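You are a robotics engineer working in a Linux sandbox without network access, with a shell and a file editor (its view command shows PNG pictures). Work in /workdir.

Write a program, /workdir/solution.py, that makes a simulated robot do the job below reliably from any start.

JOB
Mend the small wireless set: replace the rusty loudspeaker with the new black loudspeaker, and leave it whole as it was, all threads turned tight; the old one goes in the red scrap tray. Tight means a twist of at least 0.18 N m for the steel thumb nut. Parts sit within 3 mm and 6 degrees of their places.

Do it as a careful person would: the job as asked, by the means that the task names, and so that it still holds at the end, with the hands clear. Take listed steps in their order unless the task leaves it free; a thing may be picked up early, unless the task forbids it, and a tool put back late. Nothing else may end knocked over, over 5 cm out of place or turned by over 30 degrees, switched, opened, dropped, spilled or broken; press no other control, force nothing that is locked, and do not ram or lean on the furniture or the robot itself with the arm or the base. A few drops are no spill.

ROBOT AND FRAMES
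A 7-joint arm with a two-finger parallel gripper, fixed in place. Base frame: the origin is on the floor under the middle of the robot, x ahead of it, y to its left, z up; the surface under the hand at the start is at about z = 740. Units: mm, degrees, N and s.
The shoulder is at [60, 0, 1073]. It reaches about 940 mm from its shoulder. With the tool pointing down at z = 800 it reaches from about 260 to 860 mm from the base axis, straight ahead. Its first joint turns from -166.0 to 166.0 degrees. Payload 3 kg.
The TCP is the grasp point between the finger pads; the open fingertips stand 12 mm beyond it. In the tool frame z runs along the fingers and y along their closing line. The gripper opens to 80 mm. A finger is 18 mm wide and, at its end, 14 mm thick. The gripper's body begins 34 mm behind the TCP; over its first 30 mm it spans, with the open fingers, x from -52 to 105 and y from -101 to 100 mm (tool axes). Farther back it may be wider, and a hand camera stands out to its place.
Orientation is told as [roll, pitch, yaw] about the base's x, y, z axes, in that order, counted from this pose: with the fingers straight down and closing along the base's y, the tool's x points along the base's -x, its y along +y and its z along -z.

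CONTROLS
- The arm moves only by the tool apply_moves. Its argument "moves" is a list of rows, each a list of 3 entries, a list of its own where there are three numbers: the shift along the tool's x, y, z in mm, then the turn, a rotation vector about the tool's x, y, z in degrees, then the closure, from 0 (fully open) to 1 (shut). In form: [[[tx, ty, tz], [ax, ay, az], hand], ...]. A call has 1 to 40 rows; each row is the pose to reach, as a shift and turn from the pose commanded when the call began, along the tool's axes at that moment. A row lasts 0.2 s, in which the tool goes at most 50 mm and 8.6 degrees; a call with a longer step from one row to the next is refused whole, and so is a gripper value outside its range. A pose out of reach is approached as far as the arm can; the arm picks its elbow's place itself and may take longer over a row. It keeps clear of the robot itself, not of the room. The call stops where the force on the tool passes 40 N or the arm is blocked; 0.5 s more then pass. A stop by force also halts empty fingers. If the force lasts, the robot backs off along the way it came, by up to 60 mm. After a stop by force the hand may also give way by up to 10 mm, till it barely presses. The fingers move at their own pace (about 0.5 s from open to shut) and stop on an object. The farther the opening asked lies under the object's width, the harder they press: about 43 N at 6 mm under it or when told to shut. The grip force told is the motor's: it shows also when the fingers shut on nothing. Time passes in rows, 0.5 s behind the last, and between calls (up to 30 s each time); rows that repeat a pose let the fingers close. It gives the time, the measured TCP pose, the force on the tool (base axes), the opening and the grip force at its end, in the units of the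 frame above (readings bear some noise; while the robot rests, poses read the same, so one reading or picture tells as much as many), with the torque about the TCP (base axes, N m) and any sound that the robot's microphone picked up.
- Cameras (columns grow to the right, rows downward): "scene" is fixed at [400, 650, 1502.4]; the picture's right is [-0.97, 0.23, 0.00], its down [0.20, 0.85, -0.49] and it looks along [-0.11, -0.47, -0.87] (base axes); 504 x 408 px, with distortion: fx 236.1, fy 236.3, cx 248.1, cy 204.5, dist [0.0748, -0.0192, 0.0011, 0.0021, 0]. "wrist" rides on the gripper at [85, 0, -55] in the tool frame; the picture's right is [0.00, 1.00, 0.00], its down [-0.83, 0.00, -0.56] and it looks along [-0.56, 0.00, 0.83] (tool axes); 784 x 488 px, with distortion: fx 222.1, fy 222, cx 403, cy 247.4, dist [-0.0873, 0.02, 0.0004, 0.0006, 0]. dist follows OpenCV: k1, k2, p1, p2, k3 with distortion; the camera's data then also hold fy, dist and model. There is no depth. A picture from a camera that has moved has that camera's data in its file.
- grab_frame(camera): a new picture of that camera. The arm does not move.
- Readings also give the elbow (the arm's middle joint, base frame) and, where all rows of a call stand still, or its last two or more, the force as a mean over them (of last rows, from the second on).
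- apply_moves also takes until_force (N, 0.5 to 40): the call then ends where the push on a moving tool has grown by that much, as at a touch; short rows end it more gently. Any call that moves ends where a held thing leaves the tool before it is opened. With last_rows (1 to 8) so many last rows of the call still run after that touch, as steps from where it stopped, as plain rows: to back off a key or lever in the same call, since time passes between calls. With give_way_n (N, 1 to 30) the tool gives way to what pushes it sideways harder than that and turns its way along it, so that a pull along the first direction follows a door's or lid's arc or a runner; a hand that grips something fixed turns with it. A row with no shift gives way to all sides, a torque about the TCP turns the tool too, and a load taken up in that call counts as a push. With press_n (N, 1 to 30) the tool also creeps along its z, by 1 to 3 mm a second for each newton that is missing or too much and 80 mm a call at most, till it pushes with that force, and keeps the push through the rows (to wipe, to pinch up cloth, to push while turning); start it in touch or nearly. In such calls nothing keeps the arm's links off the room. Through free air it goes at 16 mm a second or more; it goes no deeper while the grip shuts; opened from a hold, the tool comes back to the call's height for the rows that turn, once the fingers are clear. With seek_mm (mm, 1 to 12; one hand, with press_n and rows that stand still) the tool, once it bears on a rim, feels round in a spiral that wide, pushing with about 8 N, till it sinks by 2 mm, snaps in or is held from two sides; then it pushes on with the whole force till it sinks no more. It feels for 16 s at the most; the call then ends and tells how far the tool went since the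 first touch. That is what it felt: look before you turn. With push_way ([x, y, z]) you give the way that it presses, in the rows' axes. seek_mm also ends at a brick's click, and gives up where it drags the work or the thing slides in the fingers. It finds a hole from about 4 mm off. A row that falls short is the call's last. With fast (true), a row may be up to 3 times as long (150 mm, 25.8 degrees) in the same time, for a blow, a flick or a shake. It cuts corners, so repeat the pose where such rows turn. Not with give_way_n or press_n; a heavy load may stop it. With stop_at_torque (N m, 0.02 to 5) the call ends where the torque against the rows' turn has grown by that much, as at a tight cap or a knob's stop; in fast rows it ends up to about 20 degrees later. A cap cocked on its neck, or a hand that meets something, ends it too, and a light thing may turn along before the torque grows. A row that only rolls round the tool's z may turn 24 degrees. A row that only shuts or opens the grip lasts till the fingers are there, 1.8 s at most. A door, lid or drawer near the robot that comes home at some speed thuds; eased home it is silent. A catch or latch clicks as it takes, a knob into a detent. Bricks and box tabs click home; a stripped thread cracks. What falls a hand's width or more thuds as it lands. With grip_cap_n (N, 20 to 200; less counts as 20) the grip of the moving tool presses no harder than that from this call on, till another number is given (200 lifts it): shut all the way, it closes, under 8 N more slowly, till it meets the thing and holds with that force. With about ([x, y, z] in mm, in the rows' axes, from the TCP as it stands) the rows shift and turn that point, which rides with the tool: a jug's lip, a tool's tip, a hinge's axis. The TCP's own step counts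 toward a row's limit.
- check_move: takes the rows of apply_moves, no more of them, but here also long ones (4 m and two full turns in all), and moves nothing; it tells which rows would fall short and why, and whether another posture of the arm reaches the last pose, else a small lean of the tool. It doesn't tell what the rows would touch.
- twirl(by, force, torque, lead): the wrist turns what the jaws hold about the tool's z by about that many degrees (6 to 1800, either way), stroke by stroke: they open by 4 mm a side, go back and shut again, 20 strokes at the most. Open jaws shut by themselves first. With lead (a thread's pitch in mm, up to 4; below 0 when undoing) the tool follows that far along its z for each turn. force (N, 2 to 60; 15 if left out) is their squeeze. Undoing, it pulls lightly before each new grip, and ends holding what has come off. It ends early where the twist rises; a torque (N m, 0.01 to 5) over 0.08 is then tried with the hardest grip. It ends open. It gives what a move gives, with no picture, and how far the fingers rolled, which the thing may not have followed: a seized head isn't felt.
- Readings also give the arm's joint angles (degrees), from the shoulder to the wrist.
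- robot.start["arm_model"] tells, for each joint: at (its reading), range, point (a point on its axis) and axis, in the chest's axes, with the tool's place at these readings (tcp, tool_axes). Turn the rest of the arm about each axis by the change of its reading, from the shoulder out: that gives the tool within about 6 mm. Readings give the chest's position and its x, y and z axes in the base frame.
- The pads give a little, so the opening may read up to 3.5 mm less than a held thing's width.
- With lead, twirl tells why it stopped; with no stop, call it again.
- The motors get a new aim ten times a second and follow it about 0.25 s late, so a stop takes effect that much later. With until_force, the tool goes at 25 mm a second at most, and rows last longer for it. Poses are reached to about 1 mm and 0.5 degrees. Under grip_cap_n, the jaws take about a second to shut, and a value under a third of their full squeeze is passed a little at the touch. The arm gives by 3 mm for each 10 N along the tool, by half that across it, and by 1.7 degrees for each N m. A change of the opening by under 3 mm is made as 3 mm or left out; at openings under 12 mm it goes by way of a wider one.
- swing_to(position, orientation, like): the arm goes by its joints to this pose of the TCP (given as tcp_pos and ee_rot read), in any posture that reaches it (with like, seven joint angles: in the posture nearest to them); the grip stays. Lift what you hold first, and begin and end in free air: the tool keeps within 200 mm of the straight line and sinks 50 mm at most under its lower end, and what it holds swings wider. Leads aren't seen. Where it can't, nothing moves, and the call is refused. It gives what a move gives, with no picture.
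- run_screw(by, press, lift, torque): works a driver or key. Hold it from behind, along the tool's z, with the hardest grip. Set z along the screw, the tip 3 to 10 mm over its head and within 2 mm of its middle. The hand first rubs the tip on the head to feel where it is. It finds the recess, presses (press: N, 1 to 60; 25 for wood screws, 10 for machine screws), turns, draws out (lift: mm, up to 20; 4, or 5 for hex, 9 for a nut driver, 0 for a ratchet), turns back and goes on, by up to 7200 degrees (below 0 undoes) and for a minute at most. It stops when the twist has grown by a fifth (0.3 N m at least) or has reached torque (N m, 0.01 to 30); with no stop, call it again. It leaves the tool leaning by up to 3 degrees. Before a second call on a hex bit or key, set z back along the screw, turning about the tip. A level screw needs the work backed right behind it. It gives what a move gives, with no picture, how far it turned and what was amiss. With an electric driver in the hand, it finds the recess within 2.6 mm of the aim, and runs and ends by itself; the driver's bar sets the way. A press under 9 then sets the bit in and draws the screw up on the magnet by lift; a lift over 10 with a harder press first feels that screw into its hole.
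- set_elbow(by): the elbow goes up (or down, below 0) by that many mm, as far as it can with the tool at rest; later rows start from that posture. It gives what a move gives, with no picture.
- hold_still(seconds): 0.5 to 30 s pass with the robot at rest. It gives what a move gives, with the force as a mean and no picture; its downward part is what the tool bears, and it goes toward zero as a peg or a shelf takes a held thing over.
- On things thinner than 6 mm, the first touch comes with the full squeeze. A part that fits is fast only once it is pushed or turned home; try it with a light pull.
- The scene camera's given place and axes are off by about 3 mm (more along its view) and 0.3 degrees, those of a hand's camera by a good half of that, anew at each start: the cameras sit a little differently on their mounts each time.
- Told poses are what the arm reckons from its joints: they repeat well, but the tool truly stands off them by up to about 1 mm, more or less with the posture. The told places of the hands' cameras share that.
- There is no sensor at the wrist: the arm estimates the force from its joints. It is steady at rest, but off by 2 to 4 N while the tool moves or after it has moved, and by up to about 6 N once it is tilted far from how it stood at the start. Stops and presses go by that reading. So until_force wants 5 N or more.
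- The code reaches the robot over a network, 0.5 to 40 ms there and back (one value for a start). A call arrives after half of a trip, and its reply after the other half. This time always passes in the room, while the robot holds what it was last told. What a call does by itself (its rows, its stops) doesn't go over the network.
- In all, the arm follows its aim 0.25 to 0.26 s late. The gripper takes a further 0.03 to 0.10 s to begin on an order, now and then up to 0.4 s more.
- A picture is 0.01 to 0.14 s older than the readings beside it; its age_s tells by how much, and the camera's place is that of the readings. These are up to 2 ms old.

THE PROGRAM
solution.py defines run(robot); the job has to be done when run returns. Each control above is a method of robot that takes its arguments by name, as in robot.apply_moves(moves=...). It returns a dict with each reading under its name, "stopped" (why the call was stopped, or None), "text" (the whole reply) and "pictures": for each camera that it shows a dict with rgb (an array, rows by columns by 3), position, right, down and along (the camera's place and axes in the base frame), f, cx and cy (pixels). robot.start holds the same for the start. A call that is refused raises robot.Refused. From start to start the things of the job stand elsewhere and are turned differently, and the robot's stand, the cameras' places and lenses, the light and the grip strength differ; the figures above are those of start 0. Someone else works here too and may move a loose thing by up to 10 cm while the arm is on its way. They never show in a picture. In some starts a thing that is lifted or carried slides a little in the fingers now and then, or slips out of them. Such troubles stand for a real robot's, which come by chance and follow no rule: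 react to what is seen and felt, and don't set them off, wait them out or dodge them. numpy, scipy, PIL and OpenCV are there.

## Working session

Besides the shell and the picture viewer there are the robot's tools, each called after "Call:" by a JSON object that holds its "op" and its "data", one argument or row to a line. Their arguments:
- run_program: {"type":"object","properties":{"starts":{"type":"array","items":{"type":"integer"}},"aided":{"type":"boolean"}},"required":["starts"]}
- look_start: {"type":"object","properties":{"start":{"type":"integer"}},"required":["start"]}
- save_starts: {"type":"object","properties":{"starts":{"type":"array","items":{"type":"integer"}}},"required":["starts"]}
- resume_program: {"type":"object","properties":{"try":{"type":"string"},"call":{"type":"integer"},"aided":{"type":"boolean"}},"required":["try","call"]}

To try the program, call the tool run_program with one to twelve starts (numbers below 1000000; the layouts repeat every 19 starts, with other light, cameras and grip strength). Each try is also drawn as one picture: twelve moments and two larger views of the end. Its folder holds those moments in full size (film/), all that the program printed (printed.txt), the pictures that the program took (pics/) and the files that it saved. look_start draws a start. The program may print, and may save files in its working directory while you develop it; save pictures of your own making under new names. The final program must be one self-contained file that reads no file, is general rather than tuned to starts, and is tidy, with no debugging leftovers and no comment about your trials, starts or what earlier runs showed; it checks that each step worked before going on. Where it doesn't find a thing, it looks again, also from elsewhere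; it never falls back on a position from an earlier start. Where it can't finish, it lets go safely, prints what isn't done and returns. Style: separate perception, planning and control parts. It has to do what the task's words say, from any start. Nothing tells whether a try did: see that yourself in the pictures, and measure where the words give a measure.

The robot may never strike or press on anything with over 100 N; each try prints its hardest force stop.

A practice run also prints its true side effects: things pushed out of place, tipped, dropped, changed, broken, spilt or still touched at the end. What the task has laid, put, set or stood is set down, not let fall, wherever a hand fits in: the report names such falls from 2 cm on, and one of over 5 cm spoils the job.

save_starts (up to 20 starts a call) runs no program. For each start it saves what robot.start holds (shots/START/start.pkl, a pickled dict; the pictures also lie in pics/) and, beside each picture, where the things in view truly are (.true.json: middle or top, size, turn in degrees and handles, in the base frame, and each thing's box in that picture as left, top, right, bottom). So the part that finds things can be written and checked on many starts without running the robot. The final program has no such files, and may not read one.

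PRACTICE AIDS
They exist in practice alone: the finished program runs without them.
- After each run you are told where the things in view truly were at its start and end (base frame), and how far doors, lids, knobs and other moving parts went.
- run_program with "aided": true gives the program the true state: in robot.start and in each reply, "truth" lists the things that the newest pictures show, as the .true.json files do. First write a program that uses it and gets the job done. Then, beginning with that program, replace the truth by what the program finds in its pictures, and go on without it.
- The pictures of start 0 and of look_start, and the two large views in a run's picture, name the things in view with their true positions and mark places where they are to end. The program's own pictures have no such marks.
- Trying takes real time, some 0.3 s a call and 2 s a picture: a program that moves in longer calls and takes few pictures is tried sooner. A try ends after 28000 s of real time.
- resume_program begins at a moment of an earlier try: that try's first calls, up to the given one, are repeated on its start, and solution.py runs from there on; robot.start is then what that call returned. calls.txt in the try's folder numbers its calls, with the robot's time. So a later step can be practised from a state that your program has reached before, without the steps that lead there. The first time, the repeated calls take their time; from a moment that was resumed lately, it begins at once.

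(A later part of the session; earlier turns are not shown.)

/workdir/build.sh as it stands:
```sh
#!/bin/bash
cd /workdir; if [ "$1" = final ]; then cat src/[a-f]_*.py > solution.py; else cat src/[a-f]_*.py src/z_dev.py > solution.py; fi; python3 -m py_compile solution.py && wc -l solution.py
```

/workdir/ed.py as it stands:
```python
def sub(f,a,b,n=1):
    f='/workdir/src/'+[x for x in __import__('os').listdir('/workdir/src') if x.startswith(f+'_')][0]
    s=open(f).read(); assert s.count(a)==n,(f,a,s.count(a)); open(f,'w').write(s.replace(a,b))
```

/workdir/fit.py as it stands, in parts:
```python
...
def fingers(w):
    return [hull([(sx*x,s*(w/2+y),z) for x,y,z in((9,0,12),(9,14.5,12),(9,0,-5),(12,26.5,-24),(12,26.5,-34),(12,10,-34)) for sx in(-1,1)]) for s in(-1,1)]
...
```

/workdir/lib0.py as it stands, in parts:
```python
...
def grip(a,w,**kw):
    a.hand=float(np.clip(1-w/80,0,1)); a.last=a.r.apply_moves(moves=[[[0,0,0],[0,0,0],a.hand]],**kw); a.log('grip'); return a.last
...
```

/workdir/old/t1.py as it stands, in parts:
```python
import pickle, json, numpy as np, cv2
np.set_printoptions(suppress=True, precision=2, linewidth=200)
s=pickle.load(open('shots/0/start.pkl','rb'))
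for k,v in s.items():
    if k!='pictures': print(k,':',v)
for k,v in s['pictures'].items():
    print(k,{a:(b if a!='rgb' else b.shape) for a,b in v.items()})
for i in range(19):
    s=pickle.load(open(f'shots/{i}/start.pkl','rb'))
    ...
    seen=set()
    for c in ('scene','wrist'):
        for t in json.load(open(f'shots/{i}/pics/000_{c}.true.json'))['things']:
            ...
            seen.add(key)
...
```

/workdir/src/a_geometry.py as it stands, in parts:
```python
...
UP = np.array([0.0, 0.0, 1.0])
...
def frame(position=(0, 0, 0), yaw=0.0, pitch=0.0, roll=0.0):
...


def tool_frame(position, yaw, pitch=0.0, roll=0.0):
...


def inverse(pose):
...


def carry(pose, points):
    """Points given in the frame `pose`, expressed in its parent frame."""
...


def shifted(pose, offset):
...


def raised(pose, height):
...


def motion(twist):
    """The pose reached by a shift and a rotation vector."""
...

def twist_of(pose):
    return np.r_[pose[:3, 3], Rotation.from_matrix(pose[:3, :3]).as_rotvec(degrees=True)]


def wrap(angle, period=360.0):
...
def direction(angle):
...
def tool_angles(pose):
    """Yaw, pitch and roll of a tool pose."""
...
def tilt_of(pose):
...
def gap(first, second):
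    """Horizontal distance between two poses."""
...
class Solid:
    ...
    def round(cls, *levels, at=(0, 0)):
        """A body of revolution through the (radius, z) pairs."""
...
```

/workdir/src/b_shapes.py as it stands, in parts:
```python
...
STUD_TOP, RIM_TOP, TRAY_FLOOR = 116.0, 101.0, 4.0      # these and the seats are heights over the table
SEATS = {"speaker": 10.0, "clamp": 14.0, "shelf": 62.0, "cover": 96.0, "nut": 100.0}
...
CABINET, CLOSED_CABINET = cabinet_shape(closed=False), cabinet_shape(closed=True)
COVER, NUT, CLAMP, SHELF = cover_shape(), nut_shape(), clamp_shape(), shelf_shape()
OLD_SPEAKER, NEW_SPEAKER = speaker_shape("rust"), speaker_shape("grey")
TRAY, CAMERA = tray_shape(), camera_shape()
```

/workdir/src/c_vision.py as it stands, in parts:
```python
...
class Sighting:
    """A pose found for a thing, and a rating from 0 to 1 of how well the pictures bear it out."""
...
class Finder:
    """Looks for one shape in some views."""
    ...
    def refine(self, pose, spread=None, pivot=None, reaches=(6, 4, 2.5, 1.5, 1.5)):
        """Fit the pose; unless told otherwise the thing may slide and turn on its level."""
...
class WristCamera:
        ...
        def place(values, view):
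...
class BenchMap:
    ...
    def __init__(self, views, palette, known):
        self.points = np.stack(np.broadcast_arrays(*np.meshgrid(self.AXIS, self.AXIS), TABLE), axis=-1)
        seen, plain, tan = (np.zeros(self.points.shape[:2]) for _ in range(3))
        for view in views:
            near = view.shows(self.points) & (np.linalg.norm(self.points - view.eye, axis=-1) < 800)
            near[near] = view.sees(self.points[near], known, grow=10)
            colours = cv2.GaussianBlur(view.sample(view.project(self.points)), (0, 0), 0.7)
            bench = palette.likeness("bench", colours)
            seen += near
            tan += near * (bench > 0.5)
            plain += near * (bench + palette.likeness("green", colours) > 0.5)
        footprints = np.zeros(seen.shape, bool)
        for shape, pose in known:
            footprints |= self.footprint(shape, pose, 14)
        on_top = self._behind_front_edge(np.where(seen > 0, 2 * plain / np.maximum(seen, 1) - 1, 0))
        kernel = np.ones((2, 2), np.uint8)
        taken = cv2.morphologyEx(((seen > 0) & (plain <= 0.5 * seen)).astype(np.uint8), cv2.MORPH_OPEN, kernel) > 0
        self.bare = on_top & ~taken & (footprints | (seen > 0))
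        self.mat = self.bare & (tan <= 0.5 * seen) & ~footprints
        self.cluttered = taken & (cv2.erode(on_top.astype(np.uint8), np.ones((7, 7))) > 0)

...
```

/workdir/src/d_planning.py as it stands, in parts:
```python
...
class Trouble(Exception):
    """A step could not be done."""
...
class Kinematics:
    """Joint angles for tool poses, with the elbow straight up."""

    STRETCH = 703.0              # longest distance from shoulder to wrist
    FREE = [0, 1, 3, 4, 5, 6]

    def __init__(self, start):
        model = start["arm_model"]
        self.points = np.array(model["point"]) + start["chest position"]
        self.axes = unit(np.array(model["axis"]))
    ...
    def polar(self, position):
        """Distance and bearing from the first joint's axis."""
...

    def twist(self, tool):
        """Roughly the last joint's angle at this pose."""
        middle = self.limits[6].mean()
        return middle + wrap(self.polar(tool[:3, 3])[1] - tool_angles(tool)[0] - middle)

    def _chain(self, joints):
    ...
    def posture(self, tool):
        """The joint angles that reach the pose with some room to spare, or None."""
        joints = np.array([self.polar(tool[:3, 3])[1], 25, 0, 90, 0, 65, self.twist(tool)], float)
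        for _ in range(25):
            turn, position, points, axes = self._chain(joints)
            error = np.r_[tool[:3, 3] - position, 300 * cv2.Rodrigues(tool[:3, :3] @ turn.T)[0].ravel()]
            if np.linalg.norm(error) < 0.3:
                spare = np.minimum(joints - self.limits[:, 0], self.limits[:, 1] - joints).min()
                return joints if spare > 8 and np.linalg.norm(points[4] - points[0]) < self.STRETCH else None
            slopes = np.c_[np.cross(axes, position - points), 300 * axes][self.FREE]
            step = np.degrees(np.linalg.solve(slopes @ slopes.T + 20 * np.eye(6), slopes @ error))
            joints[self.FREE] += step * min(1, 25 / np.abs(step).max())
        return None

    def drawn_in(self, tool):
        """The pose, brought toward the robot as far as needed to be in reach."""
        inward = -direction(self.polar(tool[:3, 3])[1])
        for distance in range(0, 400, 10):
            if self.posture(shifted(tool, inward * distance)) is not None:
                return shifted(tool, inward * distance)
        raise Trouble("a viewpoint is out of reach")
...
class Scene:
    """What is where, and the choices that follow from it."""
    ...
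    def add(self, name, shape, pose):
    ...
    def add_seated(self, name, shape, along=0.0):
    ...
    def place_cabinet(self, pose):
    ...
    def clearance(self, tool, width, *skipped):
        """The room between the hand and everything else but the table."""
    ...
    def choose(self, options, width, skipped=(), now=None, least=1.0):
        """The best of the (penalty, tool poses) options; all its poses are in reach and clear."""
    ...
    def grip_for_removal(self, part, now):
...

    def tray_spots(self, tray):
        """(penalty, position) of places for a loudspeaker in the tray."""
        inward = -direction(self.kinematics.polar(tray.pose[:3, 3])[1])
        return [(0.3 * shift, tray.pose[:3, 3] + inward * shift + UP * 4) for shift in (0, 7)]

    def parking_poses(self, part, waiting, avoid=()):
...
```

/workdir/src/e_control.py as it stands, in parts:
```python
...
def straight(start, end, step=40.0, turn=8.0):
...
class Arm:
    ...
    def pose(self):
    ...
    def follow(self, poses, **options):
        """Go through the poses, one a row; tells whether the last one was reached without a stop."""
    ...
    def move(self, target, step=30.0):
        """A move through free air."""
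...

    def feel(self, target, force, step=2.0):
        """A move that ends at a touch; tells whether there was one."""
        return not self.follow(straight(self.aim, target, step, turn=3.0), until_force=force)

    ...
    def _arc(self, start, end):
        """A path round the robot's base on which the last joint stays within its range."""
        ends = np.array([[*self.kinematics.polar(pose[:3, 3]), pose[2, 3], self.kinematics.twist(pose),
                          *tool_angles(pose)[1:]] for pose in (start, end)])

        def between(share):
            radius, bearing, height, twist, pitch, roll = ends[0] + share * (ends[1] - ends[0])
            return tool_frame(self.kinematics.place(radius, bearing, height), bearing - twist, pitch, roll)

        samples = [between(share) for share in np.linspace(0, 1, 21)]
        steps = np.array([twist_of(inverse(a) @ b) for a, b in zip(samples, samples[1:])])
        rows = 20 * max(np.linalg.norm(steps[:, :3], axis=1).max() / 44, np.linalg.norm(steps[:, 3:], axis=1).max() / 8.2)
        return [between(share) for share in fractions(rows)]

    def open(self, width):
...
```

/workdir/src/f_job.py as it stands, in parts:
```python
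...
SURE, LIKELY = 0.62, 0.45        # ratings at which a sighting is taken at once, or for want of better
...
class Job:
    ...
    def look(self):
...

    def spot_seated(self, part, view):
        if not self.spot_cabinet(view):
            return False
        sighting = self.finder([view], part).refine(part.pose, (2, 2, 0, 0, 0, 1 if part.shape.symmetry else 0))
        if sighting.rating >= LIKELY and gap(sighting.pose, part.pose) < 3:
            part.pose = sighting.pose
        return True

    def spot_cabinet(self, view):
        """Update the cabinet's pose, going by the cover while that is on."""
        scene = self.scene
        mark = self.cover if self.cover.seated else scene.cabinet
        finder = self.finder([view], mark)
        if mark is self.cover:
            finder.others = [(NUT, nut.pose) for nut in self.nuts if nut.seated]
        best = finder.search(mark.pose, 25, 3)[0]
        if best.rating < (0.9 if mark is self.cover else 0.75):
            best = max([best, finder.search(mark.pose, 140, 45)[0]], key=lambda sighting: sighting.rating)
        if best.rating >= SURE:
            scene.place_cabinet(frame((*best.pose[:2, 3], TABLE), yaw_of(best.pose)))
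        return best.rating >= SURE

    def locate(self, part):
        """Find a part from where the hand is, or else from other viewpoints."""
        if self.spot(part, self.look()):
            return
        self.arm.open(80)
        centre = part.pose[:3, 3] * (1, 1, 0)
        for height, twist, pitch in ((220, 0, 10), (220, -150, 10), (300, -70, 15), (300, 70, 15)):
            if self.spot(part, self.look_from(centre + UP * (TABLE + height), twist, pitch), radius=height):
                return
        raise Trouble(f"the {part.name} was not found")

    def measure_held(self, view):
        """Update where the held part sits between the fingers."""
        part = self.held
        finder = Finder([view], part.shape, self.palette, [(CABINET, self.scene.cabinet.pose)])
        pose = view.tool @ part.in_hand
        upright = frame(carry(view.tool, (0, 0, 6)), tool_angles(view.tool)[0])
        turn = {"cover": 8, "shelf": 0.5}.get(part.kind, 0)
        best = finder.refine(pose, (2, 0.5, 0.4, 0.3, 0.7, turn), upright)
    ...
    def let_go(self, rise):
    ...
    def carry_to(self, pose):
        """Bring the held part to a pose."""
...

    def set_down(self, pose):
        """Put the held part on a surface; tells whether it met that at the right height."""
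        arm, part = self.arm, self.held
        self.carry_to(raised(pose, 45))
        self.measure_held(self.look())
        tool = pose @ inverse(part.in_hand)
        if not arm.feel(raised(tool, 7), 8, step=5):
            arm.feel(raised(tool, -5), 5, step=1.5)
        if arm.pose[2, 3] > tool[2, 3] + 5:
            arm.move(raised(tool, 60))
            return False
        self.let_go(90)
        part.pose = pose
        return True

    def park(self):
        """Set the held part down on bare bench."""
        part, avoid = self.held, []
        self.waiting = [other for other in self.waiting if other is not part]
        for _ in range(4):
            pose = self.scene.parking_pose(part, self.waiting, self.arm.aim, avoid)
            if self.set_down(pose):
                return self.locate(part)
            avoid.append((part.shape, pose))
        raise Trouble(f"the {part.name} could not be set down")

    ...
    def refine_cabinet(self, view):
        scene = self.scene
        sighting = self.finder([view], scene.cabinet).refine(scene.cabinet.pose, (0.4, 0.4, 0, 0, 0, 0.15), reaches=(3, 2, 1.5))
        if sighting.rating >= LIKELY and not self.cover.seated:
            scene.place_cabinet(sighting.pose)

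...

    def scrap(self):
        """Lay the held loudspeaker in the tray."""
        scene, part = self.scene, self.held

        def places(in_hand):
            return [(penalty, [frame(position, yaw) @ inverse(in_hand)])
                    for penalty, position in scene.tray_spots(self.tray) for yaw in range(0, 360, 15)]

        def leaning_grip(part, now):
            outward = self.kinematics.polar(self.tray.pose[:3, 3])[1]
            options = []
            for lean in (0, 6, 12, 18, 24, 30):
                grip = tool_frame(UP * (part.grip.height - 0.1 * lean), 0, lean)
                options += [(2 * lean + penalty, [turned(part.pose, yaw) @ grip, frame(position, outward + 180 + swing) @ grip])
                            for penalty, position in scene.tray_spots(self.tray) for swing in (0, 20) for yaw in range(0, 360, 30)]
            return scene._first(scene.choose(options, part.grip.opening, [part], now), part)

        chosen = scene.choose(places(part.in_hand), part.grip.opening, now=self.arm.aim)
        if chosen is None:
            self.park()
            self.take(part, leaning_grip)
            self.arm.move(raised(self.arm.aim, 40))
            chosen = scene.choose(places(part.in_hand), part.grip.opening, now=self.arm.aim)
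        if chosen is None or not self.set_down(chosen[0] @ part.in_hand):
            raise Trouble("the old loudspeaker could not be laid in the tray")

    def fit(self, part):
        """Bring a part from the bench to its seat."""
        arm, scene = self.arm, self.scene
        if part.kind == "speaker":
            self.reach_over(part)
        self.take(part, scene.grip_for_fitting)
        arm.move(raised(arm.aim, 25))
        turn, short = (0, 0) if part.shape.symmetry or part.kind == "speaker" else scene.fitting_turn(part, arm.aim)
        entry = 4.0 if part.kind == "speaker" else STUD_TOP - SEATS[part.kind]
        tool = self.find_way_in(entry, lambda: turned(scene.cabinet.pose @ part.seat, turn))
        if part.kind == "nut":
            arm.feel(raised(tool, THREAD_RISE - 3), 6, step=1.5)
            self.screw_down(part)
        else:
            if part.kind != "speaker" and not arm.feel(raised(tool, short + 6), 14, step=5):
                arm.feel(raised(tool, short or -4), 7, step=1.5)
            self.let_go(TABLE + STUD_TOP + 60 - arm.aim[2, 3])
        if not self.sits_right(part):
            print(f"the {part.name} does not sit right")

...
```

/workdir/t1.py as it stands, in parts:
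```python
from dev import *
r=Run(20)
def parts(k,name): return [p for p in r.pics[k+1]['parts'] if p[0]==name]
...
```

```bash
cd /workdir; python3 - <<'E'
from ed import sub
sub('d','"""Joint angles for tool poses, with the elbow straight up."""','"""Joint angles for tool poses, with the elbow as nearly straight up as can be."""')
sub('d','''        """The joint angles that reach the pose with some room to spare, or None."""
        joints = np.array([self.polar(tool[:3, 3])[1], 25, 0, 90, 0, 65, self.twist(tool)], float)
        for _ in range(25):
            turn, position, points, axes = self._chain(joints)
            error = np.r_[tool[:3, 3] - position, 300 * cv2.Rodrigues(tool[:3, :3] @ turn.T)[0].ravel()]
            if np.linalg.norm(error) < 0.3:
                spare = np.minimum(joints - self.limits[:, 0], self.limits[:, 1] - joints).min()
                return joints if spare > 8 and np.linalg.norm(points[4] - points[0]) < self.STRETCH else None
''','''        """The joint angles that reach the pose with some room to spare, or None."""
        middle, half_range = self.limits.mean(axis=1), np.ptp(self.limits, axis=1) / 2
        for swivel in (0, -20, 20):
            joints = self._solve(tool, swivel)
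            if joints is None:
                return None
            joints = middle + wrap(joints - middle)
            if np.all(np.abs(joints - middle) < half_range - 7):
                return joints
        return None

    def _solve(self, tool, swivel):
        joints = np.array([self.polar(tool[:3, 3])[1], 25, swivel, 90, 0, 65, self.twist(tool)], float)
        for _ in range(25):
            turn, position, points, axes = self._chain(joints)
            error = np.r_[tool[:3, 3] - position, 300 * cv2.Rodrigues(tool[:3, :3] @ turn.T)[0].ravel()]
            if np.linalg.norm(error) < 0.3:
                return joints if np.linalg.norm(points[4] - points[0]) < self.STRETCH else None
''')
sub('d','''    def twist(self, tool):
        """Roughly the last joint's angle at this pose."""
        middle = self.limits[6].mean()
        return middle + wrap(self.polar(tool[:3, 3])[1] - tool_angles(tool)[0] - middle)
''','''    def twist(self, tool, near=None):
        """The tool's turn against the arm's plane, which is roughly the last joint's angle."""
        near = self.limits[6].mean() if near is None else near
        return near + wrap(self.polar(tool[:3, 3])[1] - tool_angles(tool)[0] - near)
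''')
sub('e','''        ends = np.array([[*self.kinematics.polar(pose[:3, 3]), pose[2, 3], self.kinematics.twist(pose),
                          *tool_angles(pose)[1:]] for pose in (start, end)])
''','''        postures = self.reading["joint angles"], self.kinematics.posture(end)
        ends = np.array([[*self.kinematics.polar(pose[:3, 3]), pose[2, 3], self.kinematics.twist(pose, joints[6]),
                          *tool_angles(pose)[1:]] for pose, joints in zip((start, end), postures)])
''')
sub('e','''    def feel(self, target, force, step=2.0):
        """A move that ends at a touch; tells whether there was one."""
        return not self.follow(straight(self.aim, target, step, turn=3.0), until_force=force)''','''    def feel(self, target, force, step=2.0, **options):
        """A move that ends at a touch; tells whether there was one."""
        return not self.follow(straight(self.aim, target, step, turn=3.0), until_force=force, **options)''')
sub('c','''        taken = cv2.morphologyEx(((seen > 0) & (plain <= 0.5 * seen)).astype(np.uint8), cv2.MORPH_OPEN, kernel) > 0
''','''        taken = (seen > 0) & (plain <= 0.5 * seen) & ~footprints
        taken = cv2.morphologyEx(taken.astype(np.uint8), cv2.MORPH_OPEN, kernel) > 0
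''')
sub('d','''    def tray_spots(self, tray):
        """(penalty, position) of places for a loudspeaker in the tray."""
        inward = -direction(self.kinematics.polar(tray.pose[:3, 3])[1])
        return [(0.3 * shift, tray.pose[:3, 3] + inward * shift + UP * 4) for shift in (0, 7)]
''','''    def place_in_tray(self, part, tray, now):
        """A pose in the tray for the held part, and how far the hand has to lean outward to reach it."""
        outward = self.kinematics.polar(tray.pose[:3, 3])[1]
        for lean in range(0, 30, 3):
            position = tray.pose[:3, 3] + UP * TRAY_FLOOR - direction(outward) * min(lean, 7)
            yaws = outward + np.arange(0, 360, 15 if lean == 0 else 180)
            held_yaw = tool_angles(inverse(part.in_hand))[0]
            for sign, group in ((1, yaws[:1]), (-1, yaws[1:])) if lean else ((0, yaws),):
                options = [(0, [leaning(frame(position, yaw - held_yaw) @ inverse(part.in_hand), -sign * lean)])
                           for yaw in group]
                chosen = self.choose(options, part.grip.opening, now=now)
                if chosen:
                    return leaning(chosen[0], sign * lean) @ part.in_hand, -sign * lean
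        raise Trouble("the hand cannot reach into the tray")
''')
sub('a','''def twist_of(pose):''','''def leaning(tool, angle):
    """The tool pose with its pitch raised by the angle."""
    return tool @ motion((0, 0, 0, 0, angle, 0))


def twist_of(pose):''')
s=open('src/f_job.py').read()
a=s.index('    def scrap(self):'); b=s.index('    def fit(self, part):')
s=s[:a]+'''    def scrap(self):
        """Lay the held loudspeaker in the tray."""
        if not self.set_down(*self.scene.place_in_tray(self.held, self.tray, self.arm.aim)):
            raise Trouble("the old loudspeaker could not be laid in the tray")

'''+s[b:]
a=s.index('    def set_down(self, pose):'); b=s.index('    def park(self):')
s=s[:a]+'''    def set_down(self, pose, lean=0.0):
        """Put the held part on a surface; tells whether it met that at the right height.

        Under a leaning hand the part lands on its edge and levels itself between the loosened fingers.
        """
        arm, part = self.arm, self.held

        def over(height):
            return raised(leaning(pose @ inverse(part.in_hand), lean), height)

        edge = max(0.0, pose[2, 3] - carry(over(0) @ part.in_hand, part.shape.corners)[:, 2].min())
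        self.carry_to(over(edge + 45) @ part.in_hand)
        self.measure_held(self.look())
        if not arm.feel(over(edge + 7), 8, step=5):
            arm.feel(over(edge - 5), 5, step=1.5)
        if arm.pose[2, 3] > over(edge + 5)[2, 3]:
            arm.move(over(edge + 60))
            return False
        if lean:
            arm.feel(over(0), 15, grip_cap_n=20)
        self.let_go(90)
        part.pose = pose
        return True

'''+s[b:]
a=s.index('    def spot_seated(self'); b=s.index('    def locate(self')
s=s[:a]+'''    def spot_seated(self, part, view):
        if not self.spot_cabinet(view):
            return False
        rock = 2 if part.kind == "shelf" else 0
        sighting = self.finder([view], part).refine(part.pose, (2, 2, 0, rock, rock, 1 if part.shape.symmetry else 0))
        if sighting.rating >= LIKELY and gap(sighting.pose, part.pose) < 3:
            part.pose = sighting.pose
        return True

    def spot_cabinet(self, view):
        """Update the cabinet's pose; while the cover is on, its slots lead the search."""
        scene = self.scene
        rim = self.rim_finder(view)
        if self.cover.seated:
            slots = Finder([view], COVER, None, [(NUT, nut.pose) for nut in self.nuts if nut.seated])

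            def search(radius, turn):
                found = slots.search(raised(scene.cabinet.pose, SEATS["cover"]), radius, turn)
                rims = [rim.refine(raised(cover.pose, -SEATS["cover"]), (1, 1, 0, 0, 0, 0.5), reaches=(3, 2, 1.5))
                        for cover in found]
                return [Sighting(edge.pose, (cover.rating + edge.rating) / 2) for cover, edge in zip(found, rims)]
        else:
            def search(radius, turn):
                return rim.search(scene.cabinet.pose, radius, turn)

        def merit(sighting):
            return sighting.rating - 0.05 * (gap(sighting.pose, scene.cabinet.pose) > 4)

        best = max(search(25, 3), key=merit)
        if best.rating < 0.75:
            best = max([best] + search(140, 45), key=merit)
        if best.rating >= SURE:
            scene.place_cabinet(best.pose)
        return best.rating >= SURE

    def rim_finder(self, view):
        finder = self.finder([view], self.scene.cabinet)
        finder.shape = CLOSED_CABINET if self.cover.seated else CABINET
        return finder

'''+s[b:]
s=s.replace('''        sighting = self.finder([view], scene.cabinet).refine(scene.cabinet.pose, (0.4, 0.4, 0, 0, 0, 0.15), reaches=(3, 2, 1.5))
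        if sighting.rating >= LIKELY and not self.cover.seated:''','''        sighting = self.rim_finder(view).refine(scene.cabinet.pose, (0.4, 0.4, 0, 0, 0, 0.15), reaches=(3, 2, 1.5))
        if sighting.rating >= LIKELY:''')
open('src/f_job.py','w').write(s)
E
sed -i 's/^from dev import \*/from dev import */' t1.py; cat > t3.py <<'E'
from dev import *
for s in range(19):
    st=pickle.load(open(f'shots/{s}/start.pkl','rb')); K=Kinematics(st); sc=Scene(K)
    T=json.load(open(f'shots/{s}/pics/000_scene.true.json'))['things']+json.load(open(f'shots/{s}/pics/000_wrist.true.json'))['things']
    g=lambda n:[t for t in T if t['name']==n][0]
    c=g('midget radio cabinet'); sc.cabinet=sc.add('cab',CABINET,frame(np.r_[c['centre'][:2],740]+7*direction(c['yaw']+90),c['yaw']))
    t=g('red scrap tray'); tray=sc.add('tray',TRAY,frame(np.r_[t['top'][:2],740],t['yaw']))
    t=g('new black loudspeaker'); new=sc.add('new',NEW_SPEAKER,frame(np.r_[t['centre'][:2],740],t['yaw']))
    out=[]; t0=time.time()
    for sh,al in ((CLAMP,72),(CLAMP,-72),(OLD_SPEAKER,0)):
        p=sc.add_seated(sh.name,sh,al)
        try:
            tool=sc.grip_for_removal(p,None); q=K.posture(tool); out.append(f'{sh.name[:3]} J3={q[2]:.0f} J7={q[6]:.0f} J5={q[4]:.0f} c={sc.clearance(tool,p.grip.opening,p):.1f}')
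            K.drawn_in(raised(tool,160))
        except Trouble as e: out.append(sh.name+' FAIL')
        if sh is OLD_SPEAKER:
            p.in_hand=inverse(tool)@p.pose; pose,lean=sc.place_in_tray(p,tray,tool); tl=leaning(pose@inverse(p.in_hand),lean)
            out.append(f'lean {lean} out {tl[:3,2]@direction(K.polar(tl[:3,3])[1]):.2f} tilt {tilt_of(pose):.1f} {K.posture(tl).round()}')
        sc.parts.pop()
    print(s,round(time.time()-t0,1),' | '.join(out))
E
python3 t3.py
```

```text
0 0.0 cla J3=0 J7=-0 J5=-16 c=2.9 | cla J3=0 J7=44 J5=37 c=2.9 | spe J3=0 J7=59 J5=3 c=6.9 | lean 0 out 0.00 tilt 0.0 [ 49.  68.   0.  52.  -2.  61. -88.]
1 0.0 cla J3=0 J7=0 J5=-19 c=2.9 | cla J3=0 J7=32 J5=42 c=2.9 | spe J3=0 J7=54 J5=3 c=6.9 | lean 0 out 0.00 tilt 0.0 [ 49.  68.   0.  52.  -2.  60. -88.]
2 0.0 cla J3=0 J7=-11 J5=-24 c=2.9 | cla J3=0 J7=28 J5=34 c=2.9 | spe J3=0 J7=42 J5=2 c=6.9 | lean 0 out -0.02 tilt 0.0 [49. 55.  0. 75.  2. 51. 44.]
3 0.1 cla J3=0 J7=-23 J5=-28 c=2.9 | cla J3=0 J7=22 J5=27 c=2.9 | spe J3=0 J7=28 J5=1 c=6.9 | lean 3 out 0.09 tilt 0.0 [  56.   65.    0.   57.    0.   52. -180.]
4 0.0 cla J3=0 J7=-47 J5=-42 c=2.9 | cla J3=0 J7=-8 J5=12 c=2.9 | spe J3=0 J7=-10 J5=-1 c=6.9 | lean 0 out -0.03 tilt 0.0 [49. 55.  0. 75.  0. 52. -0.]
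5 0.0 cla J3=0 J7=-115 J5=-41 c=2.9 | cla J3=0 J7=28 J5=26 c=2.3 | spe J3=0 J7=26 J5=1 c=6.9 | lean 0 out -0.03 tilt 0.0 [44. 60.  0. 65.  1. 56. 29.]
6 0.0 cla J3=0 J7=-117 J5=-42 c=2.9 | cla J3=0 J7=108 J5=40 c=2.9 | spe J3=0 J7=24 J5=1 c=6.9 | lean 0 out -0.03 tilt 0.0 [49. 55.  0. 75.  1. 52. 14.]
7 0.1 cla J3=0 J7=-122 J5=-38 c=2.9 | cla J3=0 J7=112 J5=37 c=2.9 | spe J3=0 J7=24 J5=1 c=6.9 | lean 15 out 0.29 tilt 0.0 [  52.   69.    0.   55.    0.   39. -180.]
8 0.0 cla J3=0 J7=-21 J5=-42 c=2.9 | cla J3=0 J7=3 J5=26 c=2.9 | spe J3=0 J7=13 J5=1 c=6.9 | lean 0 out -0.03 tilt 0.0 [57. 59.  0. 68.  1. 55. 15.]
9 0.0 cla J3=0 J7=-41 J5=-32 c=2.9 | cla J3=0 J7=9 J5=19 c=2.9 | spe J3=0 J7=8 J5=0 c=6.9 | lean 0 out -0.03 tilt 0.0 [53. 57.  0. 72.  1. 53. 14.]
10 0.0 cla J3=0 J7=9 J5=-13 c=2.9 | cla J3=20 J7=-176 J5=-5 c=2.9 | spe J3=0 J7=10 J5=1 c=6.9 | lean 0 out -0.03 tilt 0.0 [57. 58.  0. 68.  1. 55. 15.]
11 0.0 cla J3=0 J7=-72 J5=-45 c=2.9 | cla J3=0 J7=-31 J5=-2 c=2.9 | spe J3=0 J7=-41 J5=-2 c=6.9 | lean 0 out -0.02 tilt 0.0 [ 46.  68.   0.  52.  -2.  62. -59.]
12 0.0 cla J3=0 J7=-23 J5=-47 c=2.9 | cla J3=0 J7=-1 J5=23 c=2.9 | spe J3=0 J7=6 J5=0 c=6.9 | lean 0 out 0.00 tilt 0.0 [ 49.  67.   0.  52.  -2.  60. -89.]
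13 0.1 cla J3=0 J7=-73 J5=-39 c=2.9 | cla J3=0 J7=-26 J5=1 c=2.9 | spe J3=0 J7=-35 J5=-2 c=6.9 | lean 21 out 0.39 tilt 0.0 [  59.   71.    0.   53.    0.   33. -180.]Traceback (most recent call last):
  File "/workdir/t3.py", line 17, in <module>
    p.in_hand=inverse(tool)@p.pose; pose,lean=sc.place_in_tray(p,tray,tool); tl=leaning(pose@inverse(p.in_hand),lean)
                                              ~~~~~~~~~~~~~~~~^^^^^^^^^^^^^
  File "<string>", line 1056, in place_in_tray
dev.Trouble: the hand cannot reach into the tray
```

```bash
cd /workdir; cat > t2.py <<'E'
from dev import *
st=pickle.load(open(f'shots/14/start.pkl','rb')); K=Kinematics(st)
print(K.foot,K.points[0])
for S in (703,712,717):
  K.STRETCH=S
  for lean in (0,10,15,20,25,30,35):
    o=[]
    for yaw,sg in ((0,-1),(180,1)):
        rs=[r for r in range(780,960,4) if K.posture(tool_frame(K.place(r,0,793),yaw,sg*lean)) is not None]
        o.append((max(rs),K.posture(tool_frame(K.place(max(rs),0,793),yaw,sg*lean)).round().tolist()) if rs else None)
    print(S,lean,o)
for s in range(19):
    st=pickle.load(open(f'shots/{s}/start.pkl','rb')); K=Kinematics(st)
    T=json.load(open(f'shots/{s}/pics/000_scene.true.json'))['things']+json.load(open(f'shots/{s}/pics/000_wrist.true.json'))['things']
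    t=[t for t in T if t['name']=='red scrap tray'][0]; print(s,np.round(K.polar(np.array(t['top']))),K.points[0],end='; ')
E
python3 t2.py
```

```text
[60.1  0.   0. ] [  60.1    0.  1073. ]
703 0 [(784, [0.0, 67.0, 0.0, 53.0, -0.0, 60.0, 0.0]), (784, [-0.0, 67.0, 0.0, 54.0, 0.0, 60.0, -180.0])]
703 10 [(816, [0.0, 68.0, 0.0, 54.0, -0.0, 48.0, 0.0]), (816, [-0.0, 68.0, 0.0, 54.0, 0.0, 48.0, -180.0])]
703 15 [(832, [0.0, 70.0, 0.0, 53.0, -0.0, 43.0, 0.0]), (832, [-0.0, 70.0, 0.0, 53.0, 0.0, 43.0, -180.0])]
703 20 [(844, [0.0, 70.0, 0.0, 53.0, -0.0, 36.0, 0.0]), (844, [-0.0, 70.0, 0.0, 54.0, 0.0, 36.0, -180.0])]
703 25 [(856, [0.0, 72.0, 0.0, 53.0, -0.0, 30.0, 0.0]), (856, [-0.0, 72.0, 0.0, 53.0, 0.0, 30.0, -180.0])]
703 30 [(864, [0.0, 73.0, 0.0, 54.0, -0.0, 24.0, 0.0]), (864, [-0.0, 72.0, 0.0, 54.0, 0.0, 24.0, -180.0])]
703 35 [(872, [0.0, 74.0, 0.0, 53.0, -0.0, 18.0, 0.0]), (872, [-0.0, 74.0, 0.0, 54.0, 0.0, 17.0, -180.0])]
712 0 [(796, [0.0, 72.0, 0.0, 43.0, -0.0, 64.0, 0.0]), (796, [-0.0, 72.0, 0.0, 44.0, 0.0, 64.0, -180.0])]
712 10 [(828, [0.0, 73.0, 0.0, 44.0, -0.0, 53.0, 0.0]), (828, [-0.0, 73.0, 0.0, 44.0, 0.0, 52.0, -180.0])]
712 15 [(840, [0.0, 73.0, 0.0, 46.0, -0.0, 46.0, 0.0]), (840, [-0.0, 73.0, 0.0, 47.0, 0.0, 45.0, -180.0])]
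712 20 [(852, [0.0, 74.0, 0.0, 47.0, -0.0, 39.0, 0.0]), (856, [-0.0, 76.0, 0.0, 43.0, 0.0, 41.0, -180.0])]
712 25 [(864, [0.0, 75.0, 0.0, 46.0, -0.0, 33.0, 0.0]), (864, [-0.0, 75.0, 0.0, 47.0, 0.0, 33.0, -180.0])]
712 30 [(876, [0.0, 78.0, 0.0, 44.0, -0.0, 28.0, 0.0]), (876, [-0.0, 78.0, 0.0, 44.0, 0.0, 28.0, -180.0])]
712 35 [(884, [0.0, 79.0, 0.0, 44.0, -0.0, 22.0, 0.0]), (884, [-0.0, 79.0, 0.0, 44.0, 0.0, 22.0, -180.0])]
717 0 [(800, [0.0, 75.0, 0.0, 38.0, -0.0, 67.0, 0.0]), (800, [-0.0, 75.0, 0.0, 38.0, 0.0, 67.0, -180.0])]
717 10 [(832, [0.0, 76.0, 0.0, 39.0, -0.0, 55.0, 0.0]), (832, [-0.0, 76.0, 0.0, 39.0, 0.0, 55.0, -180.0])]
717 15 [(848, [0.0, 78.0, 0.0, 36.0, -0.0, 50.0, 0.0]), (848, [-0.0, 78.0, 0.0, 37.0, 0.0, 50.0, -180.0])]
717 20 [(860, [0.0, 79.0, 0.0, 38.0, -0.0, 44.0, 0.0]), (860, [-0.0, 78.0, 0.0, 38.0, 0.0, 43.0, -180.0])]
717 25 [(872, [0.0, 80.0, 0.0, 37.0, -0.0, 38.0, 0.0]), (872, [-0.0, 80.0, 0.0, 37.0, 0.0, 38.0, -180.0])]
717 30 [(880, [0.0, 80.0, 0.0, 39.0, -0.0, 31.0, 0.0]), (880, [-0.0, 80.0, 0.0, 39.0, 0.0, 30.0, -180.0])]
717 35 [(888, [0.0, 82.0, 0.0, 38.0, -0.0, 25.0, 0.0]), (888, [-0.0, 82.0, 0.0, 39.0, 0.0, 24.0, -180.0])]
0 [786.  49.] [  60.     0.1 1073. ]; 1 [786.  49.] [  60.2   -0.2 1073.1]; 2 [735.  49.] [  59.9    0.  1073.3]; 3 [798.  56.] [  60.2    0.  1072.9]; 4 [735.  49.] [  59.9   -0.1 1073. ]; 5 [758.  44.] [  60.     0.  1073.2]; 6 [735.  49.] [  60.     0.1 1073.1]; 7 [840.  52.] [  59.9   -0.1 1073. ]; 8 [750.  57.] [  59.9   -0.1 1073. ]; 9 [741.  53.] [  60.2    0.  1072.9]; 10 [750.  57.] [  60.     0.  1073.1]; 11 [784.  45.] [  59.7    0.2 1073. ]; 12 [786.  49.] [  59.8    0.  1073. ]; 13 [858.  59.] [  60.1    0.  1073.2]; 14 [873.   7.] [  60.1    0.  1073. ]; 15 [761.  61.] [  60.1    0.  1072.9]; 16 [848.  56.]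 [  60.    0. 1073.]; 17 [717.  57.] [  60.     0.1 1073. ]; 18 [798.  56.] [  60.1    0.  1072.9]; 
```

```bash
cd /workdir; python3 - <<'E'
from ed import sub
sub('d','''    STRETCH = 703.0              # longest distance from shoulder to wrist
    FREE = [0, 1, 3, 4, 5, 6]
''','''    LEAST_BEND, EASY_BEND = 42.0, 60.0      # of the elbow; a stretched arm feels and moves less well
    FREE = [0, 1, 3, 4, 5, 6]
''')
sub('d',"return joints if np.linalg.norm(points[4] - points[0]) < self.STRETCH else None","return joints if joints[3] > self.LEAST_BEND else None")
sub('d','''    def drawn_in(self, tool):
        """The pose, brought toward the robot as far as needed to be in reach."""
        inward = -direction(self.polar(tool[:3, 3])[1])
        for distance in range(0, 400, 10):
            if self.posture(shifted(tool, inward * distance)) is not None:''','''    def strain(self, tool):
        """How awkward the pose is for the arm; infinite if it is out of reach."""
        joints = self.posture(tool)
        if joints is None:
            return np.inf
        return 0.6 * max(self.EASY_BEND - joints[3], 0) + 0.15 * abs(joints[2])

    def drawn_in(self, tool):
        """The pose, brought toward the robot as far as needed to be in easy reach."""
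        inward = -direction(self.polar(tool[:3, 3])[1])
        for distance in range(0, 400, 10):
            if self.strain(shifted(tool, inward * distance)) < 7:''')
sub('d','''        for _, _, tools in sorted(ranked):
            if all(self.kinematics.posture(raised(tool, lift)) is not None for tool in tools for lift in (0, 90)):
                return tools
        return None
''','''        best, lowest = None, np.inf
        for cost, _, tools in sorted(ranked):
            if cost < lowest:
                cost += max(self.kinematics.strain(raised(tool, lift)) for tool in tools for lift in (0, 90))
                if cost < lowest:
                    best, lowest = tools, cost
        return best
''')
sub('d','''        for lean in range(0, 30, 3):
            position = tray.pose[:3, 3] + UP * TRAY_FLOOR - direction(outward) * min(lean, 7)
            yaws = outward + np.arange(0, 360, 15 if lean == 0 else 180)
            held_yaw = tool_angles(inverse(part.in_hand))[0]
            for sign, group in ((1, yaws[:1]), (-1, yaws[1:])) if lean else ((0, yaws),):
                options = [(0, [leaning(frame(position, yaw - held_yaw) @ inverse(part.in_hand), -sign * lean)])
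                           for yaw in group]
                chosen = self.choose(options, part.grip.opening, now=now)
                if chosen:
                    return leaning(chosen[0], sign * lean) @ part.in_hand, -sign * lean
        raise Trouble("the hand cannot reach into the tray")
''','''        held_yaw = tool_angles(inverse(part.in_hand))[0]
        ways = [(turn, 0) for turn in range(0, 360, 15)]
        ways += [way for lean in range(6, 34, 3) for way in ((0, -lean), (180, lean))]
        places = [(frame(tray.pose[:3, 3] + UP * TRAY_FLOOR - direction(outward) * shift, outward + turn - held_yaw), lean)
                  for turn, lean in ways for shift in ((9,) if lean else (0, 9))]
        options = [(abs(lean) + 0.3 * gap(pose, tray.pose), [leaning(pose @ inverse(part.in_hand), lean)])
                   for pose, lean in places]
        chosen = self.choose(options, part.grip.opening, now=now)
        if chosen is None:
            raise Trouble("the hand cannot reach into the tray")
        return next(place for place, (_, tools) in zip(places, options) if tools is chosen)
''')
E
python3 t3.py; ./build.sh
```

```text
0 0.1 cla J3=0 J7=-0 J5=-16 c=2.9 | cla J3=0 J7=44 J5=37 c=2.9 | spe J3=0 J7=59 J5=3 c=6.9 | lean 0 out -0.02 tilt 0.0 [49. 69.  0. 50.  2. 63. 59.]
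1 0.1 cla J3=0 J7=0 J5=-19 c=2.9 | cla J3=0 J7=32 J5=42 c=2.9 | spe J3=0 J7=54 J5=3 c=6.9 | lean 0 out -0.02 tilt 0.0 [49. 69.  0. 50.  2. 63. 59.]
2 0.1 cla J3=0 J7=-11 J5=-24 c=2.9 | cla J3=0 J7=28 J5=34 c=2.9 | spe J3=0 J7=42 J5=2 c=6.9 | lean 0 out -0.02 tilt 0.0 [49. 55.  0. 75.  2. 51. 44.]
3 0.2 cla J3=0 J7=-23 J5=-28 c=2.9 | cla J3=0 J7=22 J5=27 c=2.9 | spe J3=0 J7=28 J5=1 c=6.9 | lean 0 out 0.02 tilt 0.0 [  56.   67.    0.   53.   -2.   58. -134.]
4 0.1 cla J3=0 J7=-47 J5=-42 c=2.9 | cla J3=0 J7=-8 J5=12 c=2.9 | spe J3=0 J7=-10 J5=-1 c=6.9 | lean 0 out -0.03 tilt 0.0 [49. 55.  0. 75.  0. 52. -0.]
5 0.1 cla J3=0 J7=-115 J5=-41 c=2.9 | cla J3=0 J7=26 J5=24 c=2.9 | spe J3=0 J7=26 J5=1 c=6.9 | lean 0 out -0.03 tilt 0.0 [44. 60.  0. 65.  1. 56. 29.]
6 0.1 cla J3=0 J7=-117 J5=-42 c=2.9 | cla J3=0 J7=24 J5=24 c=2.9 | spe J3=0 J7=24 J5=1 c=6.9 | lean 0 out -0.03 tilt 0.0 [49. 55.  0. 75.  1. 52. 14.]
7 0.4 cla J3=0 J7=-122 J5=-38 c=2.9 | cla J3=0 J7=112 J5=37 c=2.9 | spe J3=0 J7=-155 J5=-1 c=6.9 | lean 15 out 0.29 tilt 0.0 [  52.   68.    0.   57.    0.   38. -180.]
8 0.1 cla J3=0 J7=-21 J5=-42 c=2.9 | cla J3=0 J7=3 J5=26 c=2.9 | spe J3=0 J7=13 J5=1 c=6.9 | lean 0 out -0.03 tilt 0.0 [57. 59.  0. 68.  1. 55. 15.]
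9 0.1 cla J3=0 J7=-41 J5=-32 c=2.9 | cla J3=0 J7=9 J5=19 c=2.9 | spe J3=0 J7=8 J5=0 c=6.9 | lean 0 out -0.03 tilt 0.0 [53. 57.  0. 72.  1. 53. 14.]
10 0.1 cla J3=0 J7=9 J5=-13 c=2.9 | cla J3=0 J7=42 J5=46 c=2.9 | spe J3=0 J7=10 J5=1 c=6.9 | lean 0 out -0.03 tilt 0.0 [57. 58.  0. 68.  1. 55. 15.]
11 0.1 cla J3=0 J7=-72 J5=-45 c=2.9 | cla J3=0 J7=-31 J5=-2 c=2.9 | spe J3=0 J7=-41 J5=-2 c=6.9 | lean 0 out 0.03 tilt 0.0 [  45.   65.    0.   58.   -1.   56. -149.]
12 0.1 cla J3=0 J7=-23 J5=-47 c=2.9 | cla J3=0 J7=-1 J5=23 c=2.9 | spe J3=0 J7=6 J5=0 c=6.9 | lean 0 out 0.02 tilt 0.0 [  49.   66.    0.   55.   -2.   57. -134.]
13 0.4 cla J3=0 J7=-73 J5=-39 c=2.9 | cla J3=0 J7=-26 J5=1 c=2.9 | spe J3=0 J7=-35 J5=-2 c=6.9 | lean -24 out 0.37 tilt 0.0 [59. 71.  0. 53. -0. 34.  0.]
14 0.4 cla J3=0 J7=-37 J5=-40 c=2.9 | cla J3=0 J7=0 J5=18 c=2.9 | spe J3=0 J7=1 J5=0 c=6.9 | lean -27 out 0.42 tilt 0.0 [ 7. 75.  0. 46. -0. 34.  0.]
15 0.1 cla J3=0 J7=-20 J5=-36 c=2.9 | cla J3=0 J7=10 J5=28 c=2.9 | spe J3=0 J7=20 J5=1 c=6.9 | lean 0 out -0.03 tilt 0.0 [60. 61.  0. 63.  1. 57. 15.]
16 0.4 cla J3=0 J7=-9 J5=-23 c=2.9 | cla J3=0 J7=30 J5=35 c=2.9 | spe J3=0 J7=44 J5=2 c=6.9 | lean -21 out 0.33 tilt 0.0 [56. 69.  0. 55. -0. 37.  0.]
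17 0.1 cla J3=0 J7=-52 J5=-53 c=2.9 | cla J3=0 J7=-22 J5=4 c=2.9 | spe J3=0 J7=-28 J5=-2 c=6.9 | lean 0 out -0.03 tilt 0.0 [ 57.  52.   0.  82.  -1.  49. -29.]
18 0.1 cla J3=0 J7=-62 J5=-41 c=2.9 | cla J3=0 J7=-19 J5=5 c=2.9 | spe J3=0 J7=-25 J5=-1 c=6.9 | lean 0 out 0.02 tilt 0.0 [  56.   67.    0.   53.   -2.   58. -134.]
1834 solution.py
```

Call:
{"op": "run_program", "data": {
  "starts": [14,7],
  "aided": true
}}

```text
start 14: the program ran to its end; ended at 133 s after 76 calls; force stops 0; side effects: none; picture: runs/021_start14/film.png
truly, at the start (base frame, mm): midget radio cabinet middle [654.0, -214.0, 798.0], turned -81.0 degrees; new black loudspeaker middle [707.0, 63.0, 764.0], turned -76.0 degrees; midget back cover middle [661.0, -213.0, 848.0], turned -81.0 degrees; steel thumb nut middle [649.0, -142.0, 848.0], turned -81.0 degrees; steel thumb nut middle [672.0, -284.0, 848.0], turned -81.0 degrees; red scrap tray top [926.0, 112.0, 744.0], turned 90.0 degrees
truly, at the end (base frame, mm): midget radio cabinet middle [653.0, -214.0, 798.0], turned -81.0 degrees; new black loudspeaker middle [707.0, 63.0, 764.0], turned -76.0 degrees; midget back cover middle [660.0, -213.0, 848.0], turned -81.0 degrees; steel thumb nut middle [646.0, -154.0, 851.0], turned -24.0 degrees; steel thumb nut middle [672.0, -284.0, 848.0], turned -81.0 degrees; radio leaflet middle [1047.0, -221.0, 873.0], turned -90.0 degrees
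[6 t7 p2]  scan cover 0.64/15 3 [ 662.59 -221.28  836.  ] -81.0
[27 t33 p8]  calib 0.8 [ 0.42 -0.57  5.34  0.1   0.12  0.  ] [ 668.29 -257.71  836.42]
[27 t33 p8]  scan speaker 0.94/15 3 [706.48  62.46 740.  ] 0.0
[27 t33 p8]  scan tray 0.91/15 3 [926.47 112.07 740.  ] 0.2
[27 t33 p8] REMOVE thumb nut
[27 t33 p8] TAKE thumb nut
[31 t51 p9]   cab True 0.94/20 [ 661.55 -212.68] -80.81 err[0.6 0.2 0. ] dyaw0.2 tilt0.0/0
[31 t51 p9]  spot thumb nut True 0.86/1 [ 649.58 -142.07  840.  ] err[ 0.6 -0.1 -0.5] dyaw0.0 tilt0.0/0
[33 t52 p10]   cab True 0.96/10 [ 661.84 -212.44] -80.79 err[0.9 0.5 0. ] dyaw0.2 tilt0.0/0
[33 t52 p10]  spot thumb nut True 0.84/1 [ 650.   -142.12  840.  ] err[ 1.  -0.1 -0.5] dyaw0.0 tilt0.0/0
[35 t54 p11]   cab True 0.84/10 [ 661.6  -212.73] -80.67 err[0.7 0.2 0. ] dyaw0.3 tilt0.0/0
[35 t54 p11]  spot thumb nut True 0.90/1 [ 649.39 -142.65  840.  ] err[ 0.4 -0.6 -0.5] dyaw0.0 tilt0.0/0
[61 t105 p12]  rise 5.65 expected 4.77 0.86/4
[75 t132 p13]  held thumb nut 0.79 1 [ 1.14 -0.55 15.45] w 24.9 err[-0.7 -0.7  0.5] dyaw0.0 tilt0.2/0
[75 t132 p13] PARK 
[76 t133 p13] EXCEPTION
Traceback (most recent call last):
  File "solution.py", line 1831, in run
    try: main(job) if 'main' in globals() else job.run()
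                                               ~~~~~~~^^
  File "solution.py", line 1736, in run
    self.park()
    ~~~~~~~~~^^
  File "solution.py", line 1808, in g
    r=f(self,*a,**k)
  File "solution.py", line 1573, in park
    if self.set_down(pose):
       ~~~~~~~~~~~~~^^^^^^
  File "solution.py", line 1808, in g
    r=f(self,*a,**k)
  File "solution.py", line 1554, in set_down
    self.carry_to(over(edge + 45) @ part.in_hand)
    ~~~~~~~~~~~~~^^^^^^^^^^^^^^^^^^^^^^^^^^^^^^^^
  File "solution.py", line 1541, in carry_to
    self.arm.travel(tool, hanging=max(12, tool[2, 3] - carry(pose, part.shape.corners)[:, 2].min()))
    ~~~~~~~~~~~~~~~^^^^^^^^^^^^^^^^^^^^^^^^^^^^^^^^^^^^^^^^^^^^^^^^^^^^^^^^^^^^^^^^^^^^^^^^^^^^^^^^^
  File "solution.py", line 1219, in travel
    self._insist(self.follow(poses + [target]), target)
                 ~~~~~~~~~~~^^^^^^^^^^^^^^^^^^
  File "solution.py", line 1170, in follow
    if self._take_reading(self.robot.apply_moves(moves=rows, **options)):
       ~~~~~~~~~~~~~~~~~~^^^^^^^^^^^^^^^^^^^^^^^^^^^^^^^^^^^^^^^^^^^^^^^
  File "solution.py", line 1160, in _take_reading
    raise Dropped("the part has left the fingers")
<run_path>.Dropped: the part has left the fingers

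[76 t133 p13] END cpu 14

start 7: the program ran to its end; ended at 371 s after 225 calls; force stops 0; side effects: none; picture: runs/021_start7/film.png
truly, at the start (base frame, mm): midget radio cabinet middle [771.0, 291.0, 798.0], turned -62.0 degrees; new black loudspeaker middle [405.0, 506.0, 764.0], turned -86.0 degrees; midget back cover middle [777.0, 295.0, 848.0], turned -62.0 degrees; steel thumb nut middle [743.0, 358.0, 848.0], turned -62.0 degrees; steel thumb nut middle [811.0, 231.0, 848.0], turned -62.0 degrees; red scrap tray top [576.0, 663.0, 744.0], turned 135.0 degrees
truly, at the end (base frame, mm): midget radio cabinet middle [771.0, 291.0, 798.0], turned -61.0 degrees; new black loudspeaker middle [405.0, 506.0, 764.0], turned -86.0 degrees; plywood shelf middle [777.0, 295.0, 819.0], turned -61.0 degrees; blue battery pack middle [739.0, 274.0, 816.0], turned -61.0 degrees; red wireless module middle [815.0, 315.0, 819.0], turned -61.0 degrees; midget back cover middle [100.0, 623.0, 751.0], turned -45.0 degrees; steel thumb nut middle [661.0, 60.0, 747.0], turned -82.0 degrees; steel thumb nut middle [601.0, 151.0, 747.0], turned -60.0 degrees; rusty loudspeaker middle [778.0, 295.0, 774.0], turned -61.0 degrees; red scrap tray top [576.0, 663.0, 744.0], turned 135.0 degrees; radio leaflet middle [923.0, 542.0, 873.0], turned -38.0 degrees; silver valve screen middle [985.0, 26.0, 771.0], turned -45.0 degrees; silver valve screen middle [1039.0, 80.0, 771.0], turned -45.0 degrees
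tilt2.2/2
[201 t338 p42]   cab True 0.84/5 [777.59 293.76] -61.48 err[ 0.5 -0.6  0. ] dyaw-0.5 tilt0.0/0
[201 t338 p42]  spot shelf True 0.86/1 [777.78 293.84 802.  ] err[ 0.4 -1.5 -0.1] dyaw-0.4 tilt1.8/2
[203 t340 p43]   cab False 0.59/10 [777.59 293.76] -61.48 err[ 0.5 -0.6  0. ] dyaw-0.5 tilt0.0/0
[203 t340 p43]  spot shelf False  [777.78 293.84 802.  ] err[ 0.4 -1.5 -0.1] dyaw-0.4 tilt1.8/2
[207 t346 p44]   cab True 0.80/5 [777.15 294.36] -61.52 err[ 0. -0.  0.] dyaw-0.5 tilt0.0/0
[207 t346 p44]  spot shelf True 0.79/1 [777.09 294.29 802.  ] err[-0.5 -1.1 -0.1] dyaw-0.5 tilt2.4/2
[210 t351 p45]   cab True 0.81/5 [777.42 294.11] -61.41 err[ 0.3 -0.3  0. ] dyaw-0.4 tilt0.0/0
[210 t351 p45]  spot shelf True 0.88/1 [777.58 294.08 802.  ] err[ 0.1 -1.2 -0.1] dyaw-0.4 tilt1.8/2
[212 t352 p46]   cab False 0.57/10 [777.42 294.11] -61.41 err[ 0.3 -0.3  0. ] dyaw-0.4 tilt0.0/0
[212 t352 p46]  spot shelf False  [777.58 294.08 802.  ] err[ 0.1 -1.2 -0.1] dyaw-0.4 tilt1.8/2
[216 t358 p47]   cab True 0.68/10 [777.15 293.97] -61.58 err[ 0.  -0.4  0. ] dyaw-0.6 tilt0.0/0
[216 t358 p47]  spot shelf True 0.84/1 [776.9  293.99 802.  ] err[-0.6 -1.3 -0.1] dyaw-0.5 tilt1.9/2
[219 t363 p48]   cab True 0.83/5 [777.4  294.31] -61.39 err[ 0.3 -0.1  0. ] dyaw-0.4 tilt0.0/0
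[219 t363 p48]  spot shelf True 0.85/1 [777.5  294.36 802.  ] err[ 0.1 -1.  -0.1] dyaw-0.4 tilt1.8/2
[221 t365 p49]   cab False 0.52/10 [777.4  294.31] -61.39 err[ 0.3 -0.1  0. ] dyaw-0.4 tilt0.0/0
[221 t365 p49]  spot shelf False  [777.5  294.36 802.  ] err[ 0.1 -1.  -0.1] dyaw-0.4 tilt1.8/2
[225 t371 p50]   cab True 0.79/5 [777.22 294.25] -61.53 err[ 0.1 -0.1  0. ] dyaw-0.5 tilt0.0/0
[225 t371 p50]  spot shelf True 0.79/1 [777.18 294.15 802.  ] err[-0.4 -1.2 -0.1] dyaw-0.5 tilt2.3/2
[225 t371 p50] EXCEPTION
Traceback (most recent call last):
  File "solution.py", line 1831, in run
    try: main(job) if 'main' in globals() else job.run()
                                               ~~~~~~~^^
  File "solution.py", line 1746, in run
    self.remove(shelf)
    ~~~~~~~~~~~^^^^^^^
  File "solution.py", line 1808, in g
    r=f(self,*a,**k)
  File "solution.py", line 1683, in remove
    self.take(part, self.scene.grip_for_removal)
    ~~~~~~~~~^^^^^^^^^^^^^^^^^^^^^^^^^^^^^^^^^^^
  File "solution.py", line 1808, in g
    r=f(self,*a,**k)
  File "solution.py", line 1523, in take
    raise Trouble(f"the {part.name} could not be gripped")
<run_path>.Trouble: the shelf could not be gripped

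[225 t371 p50] END cpu 27
```

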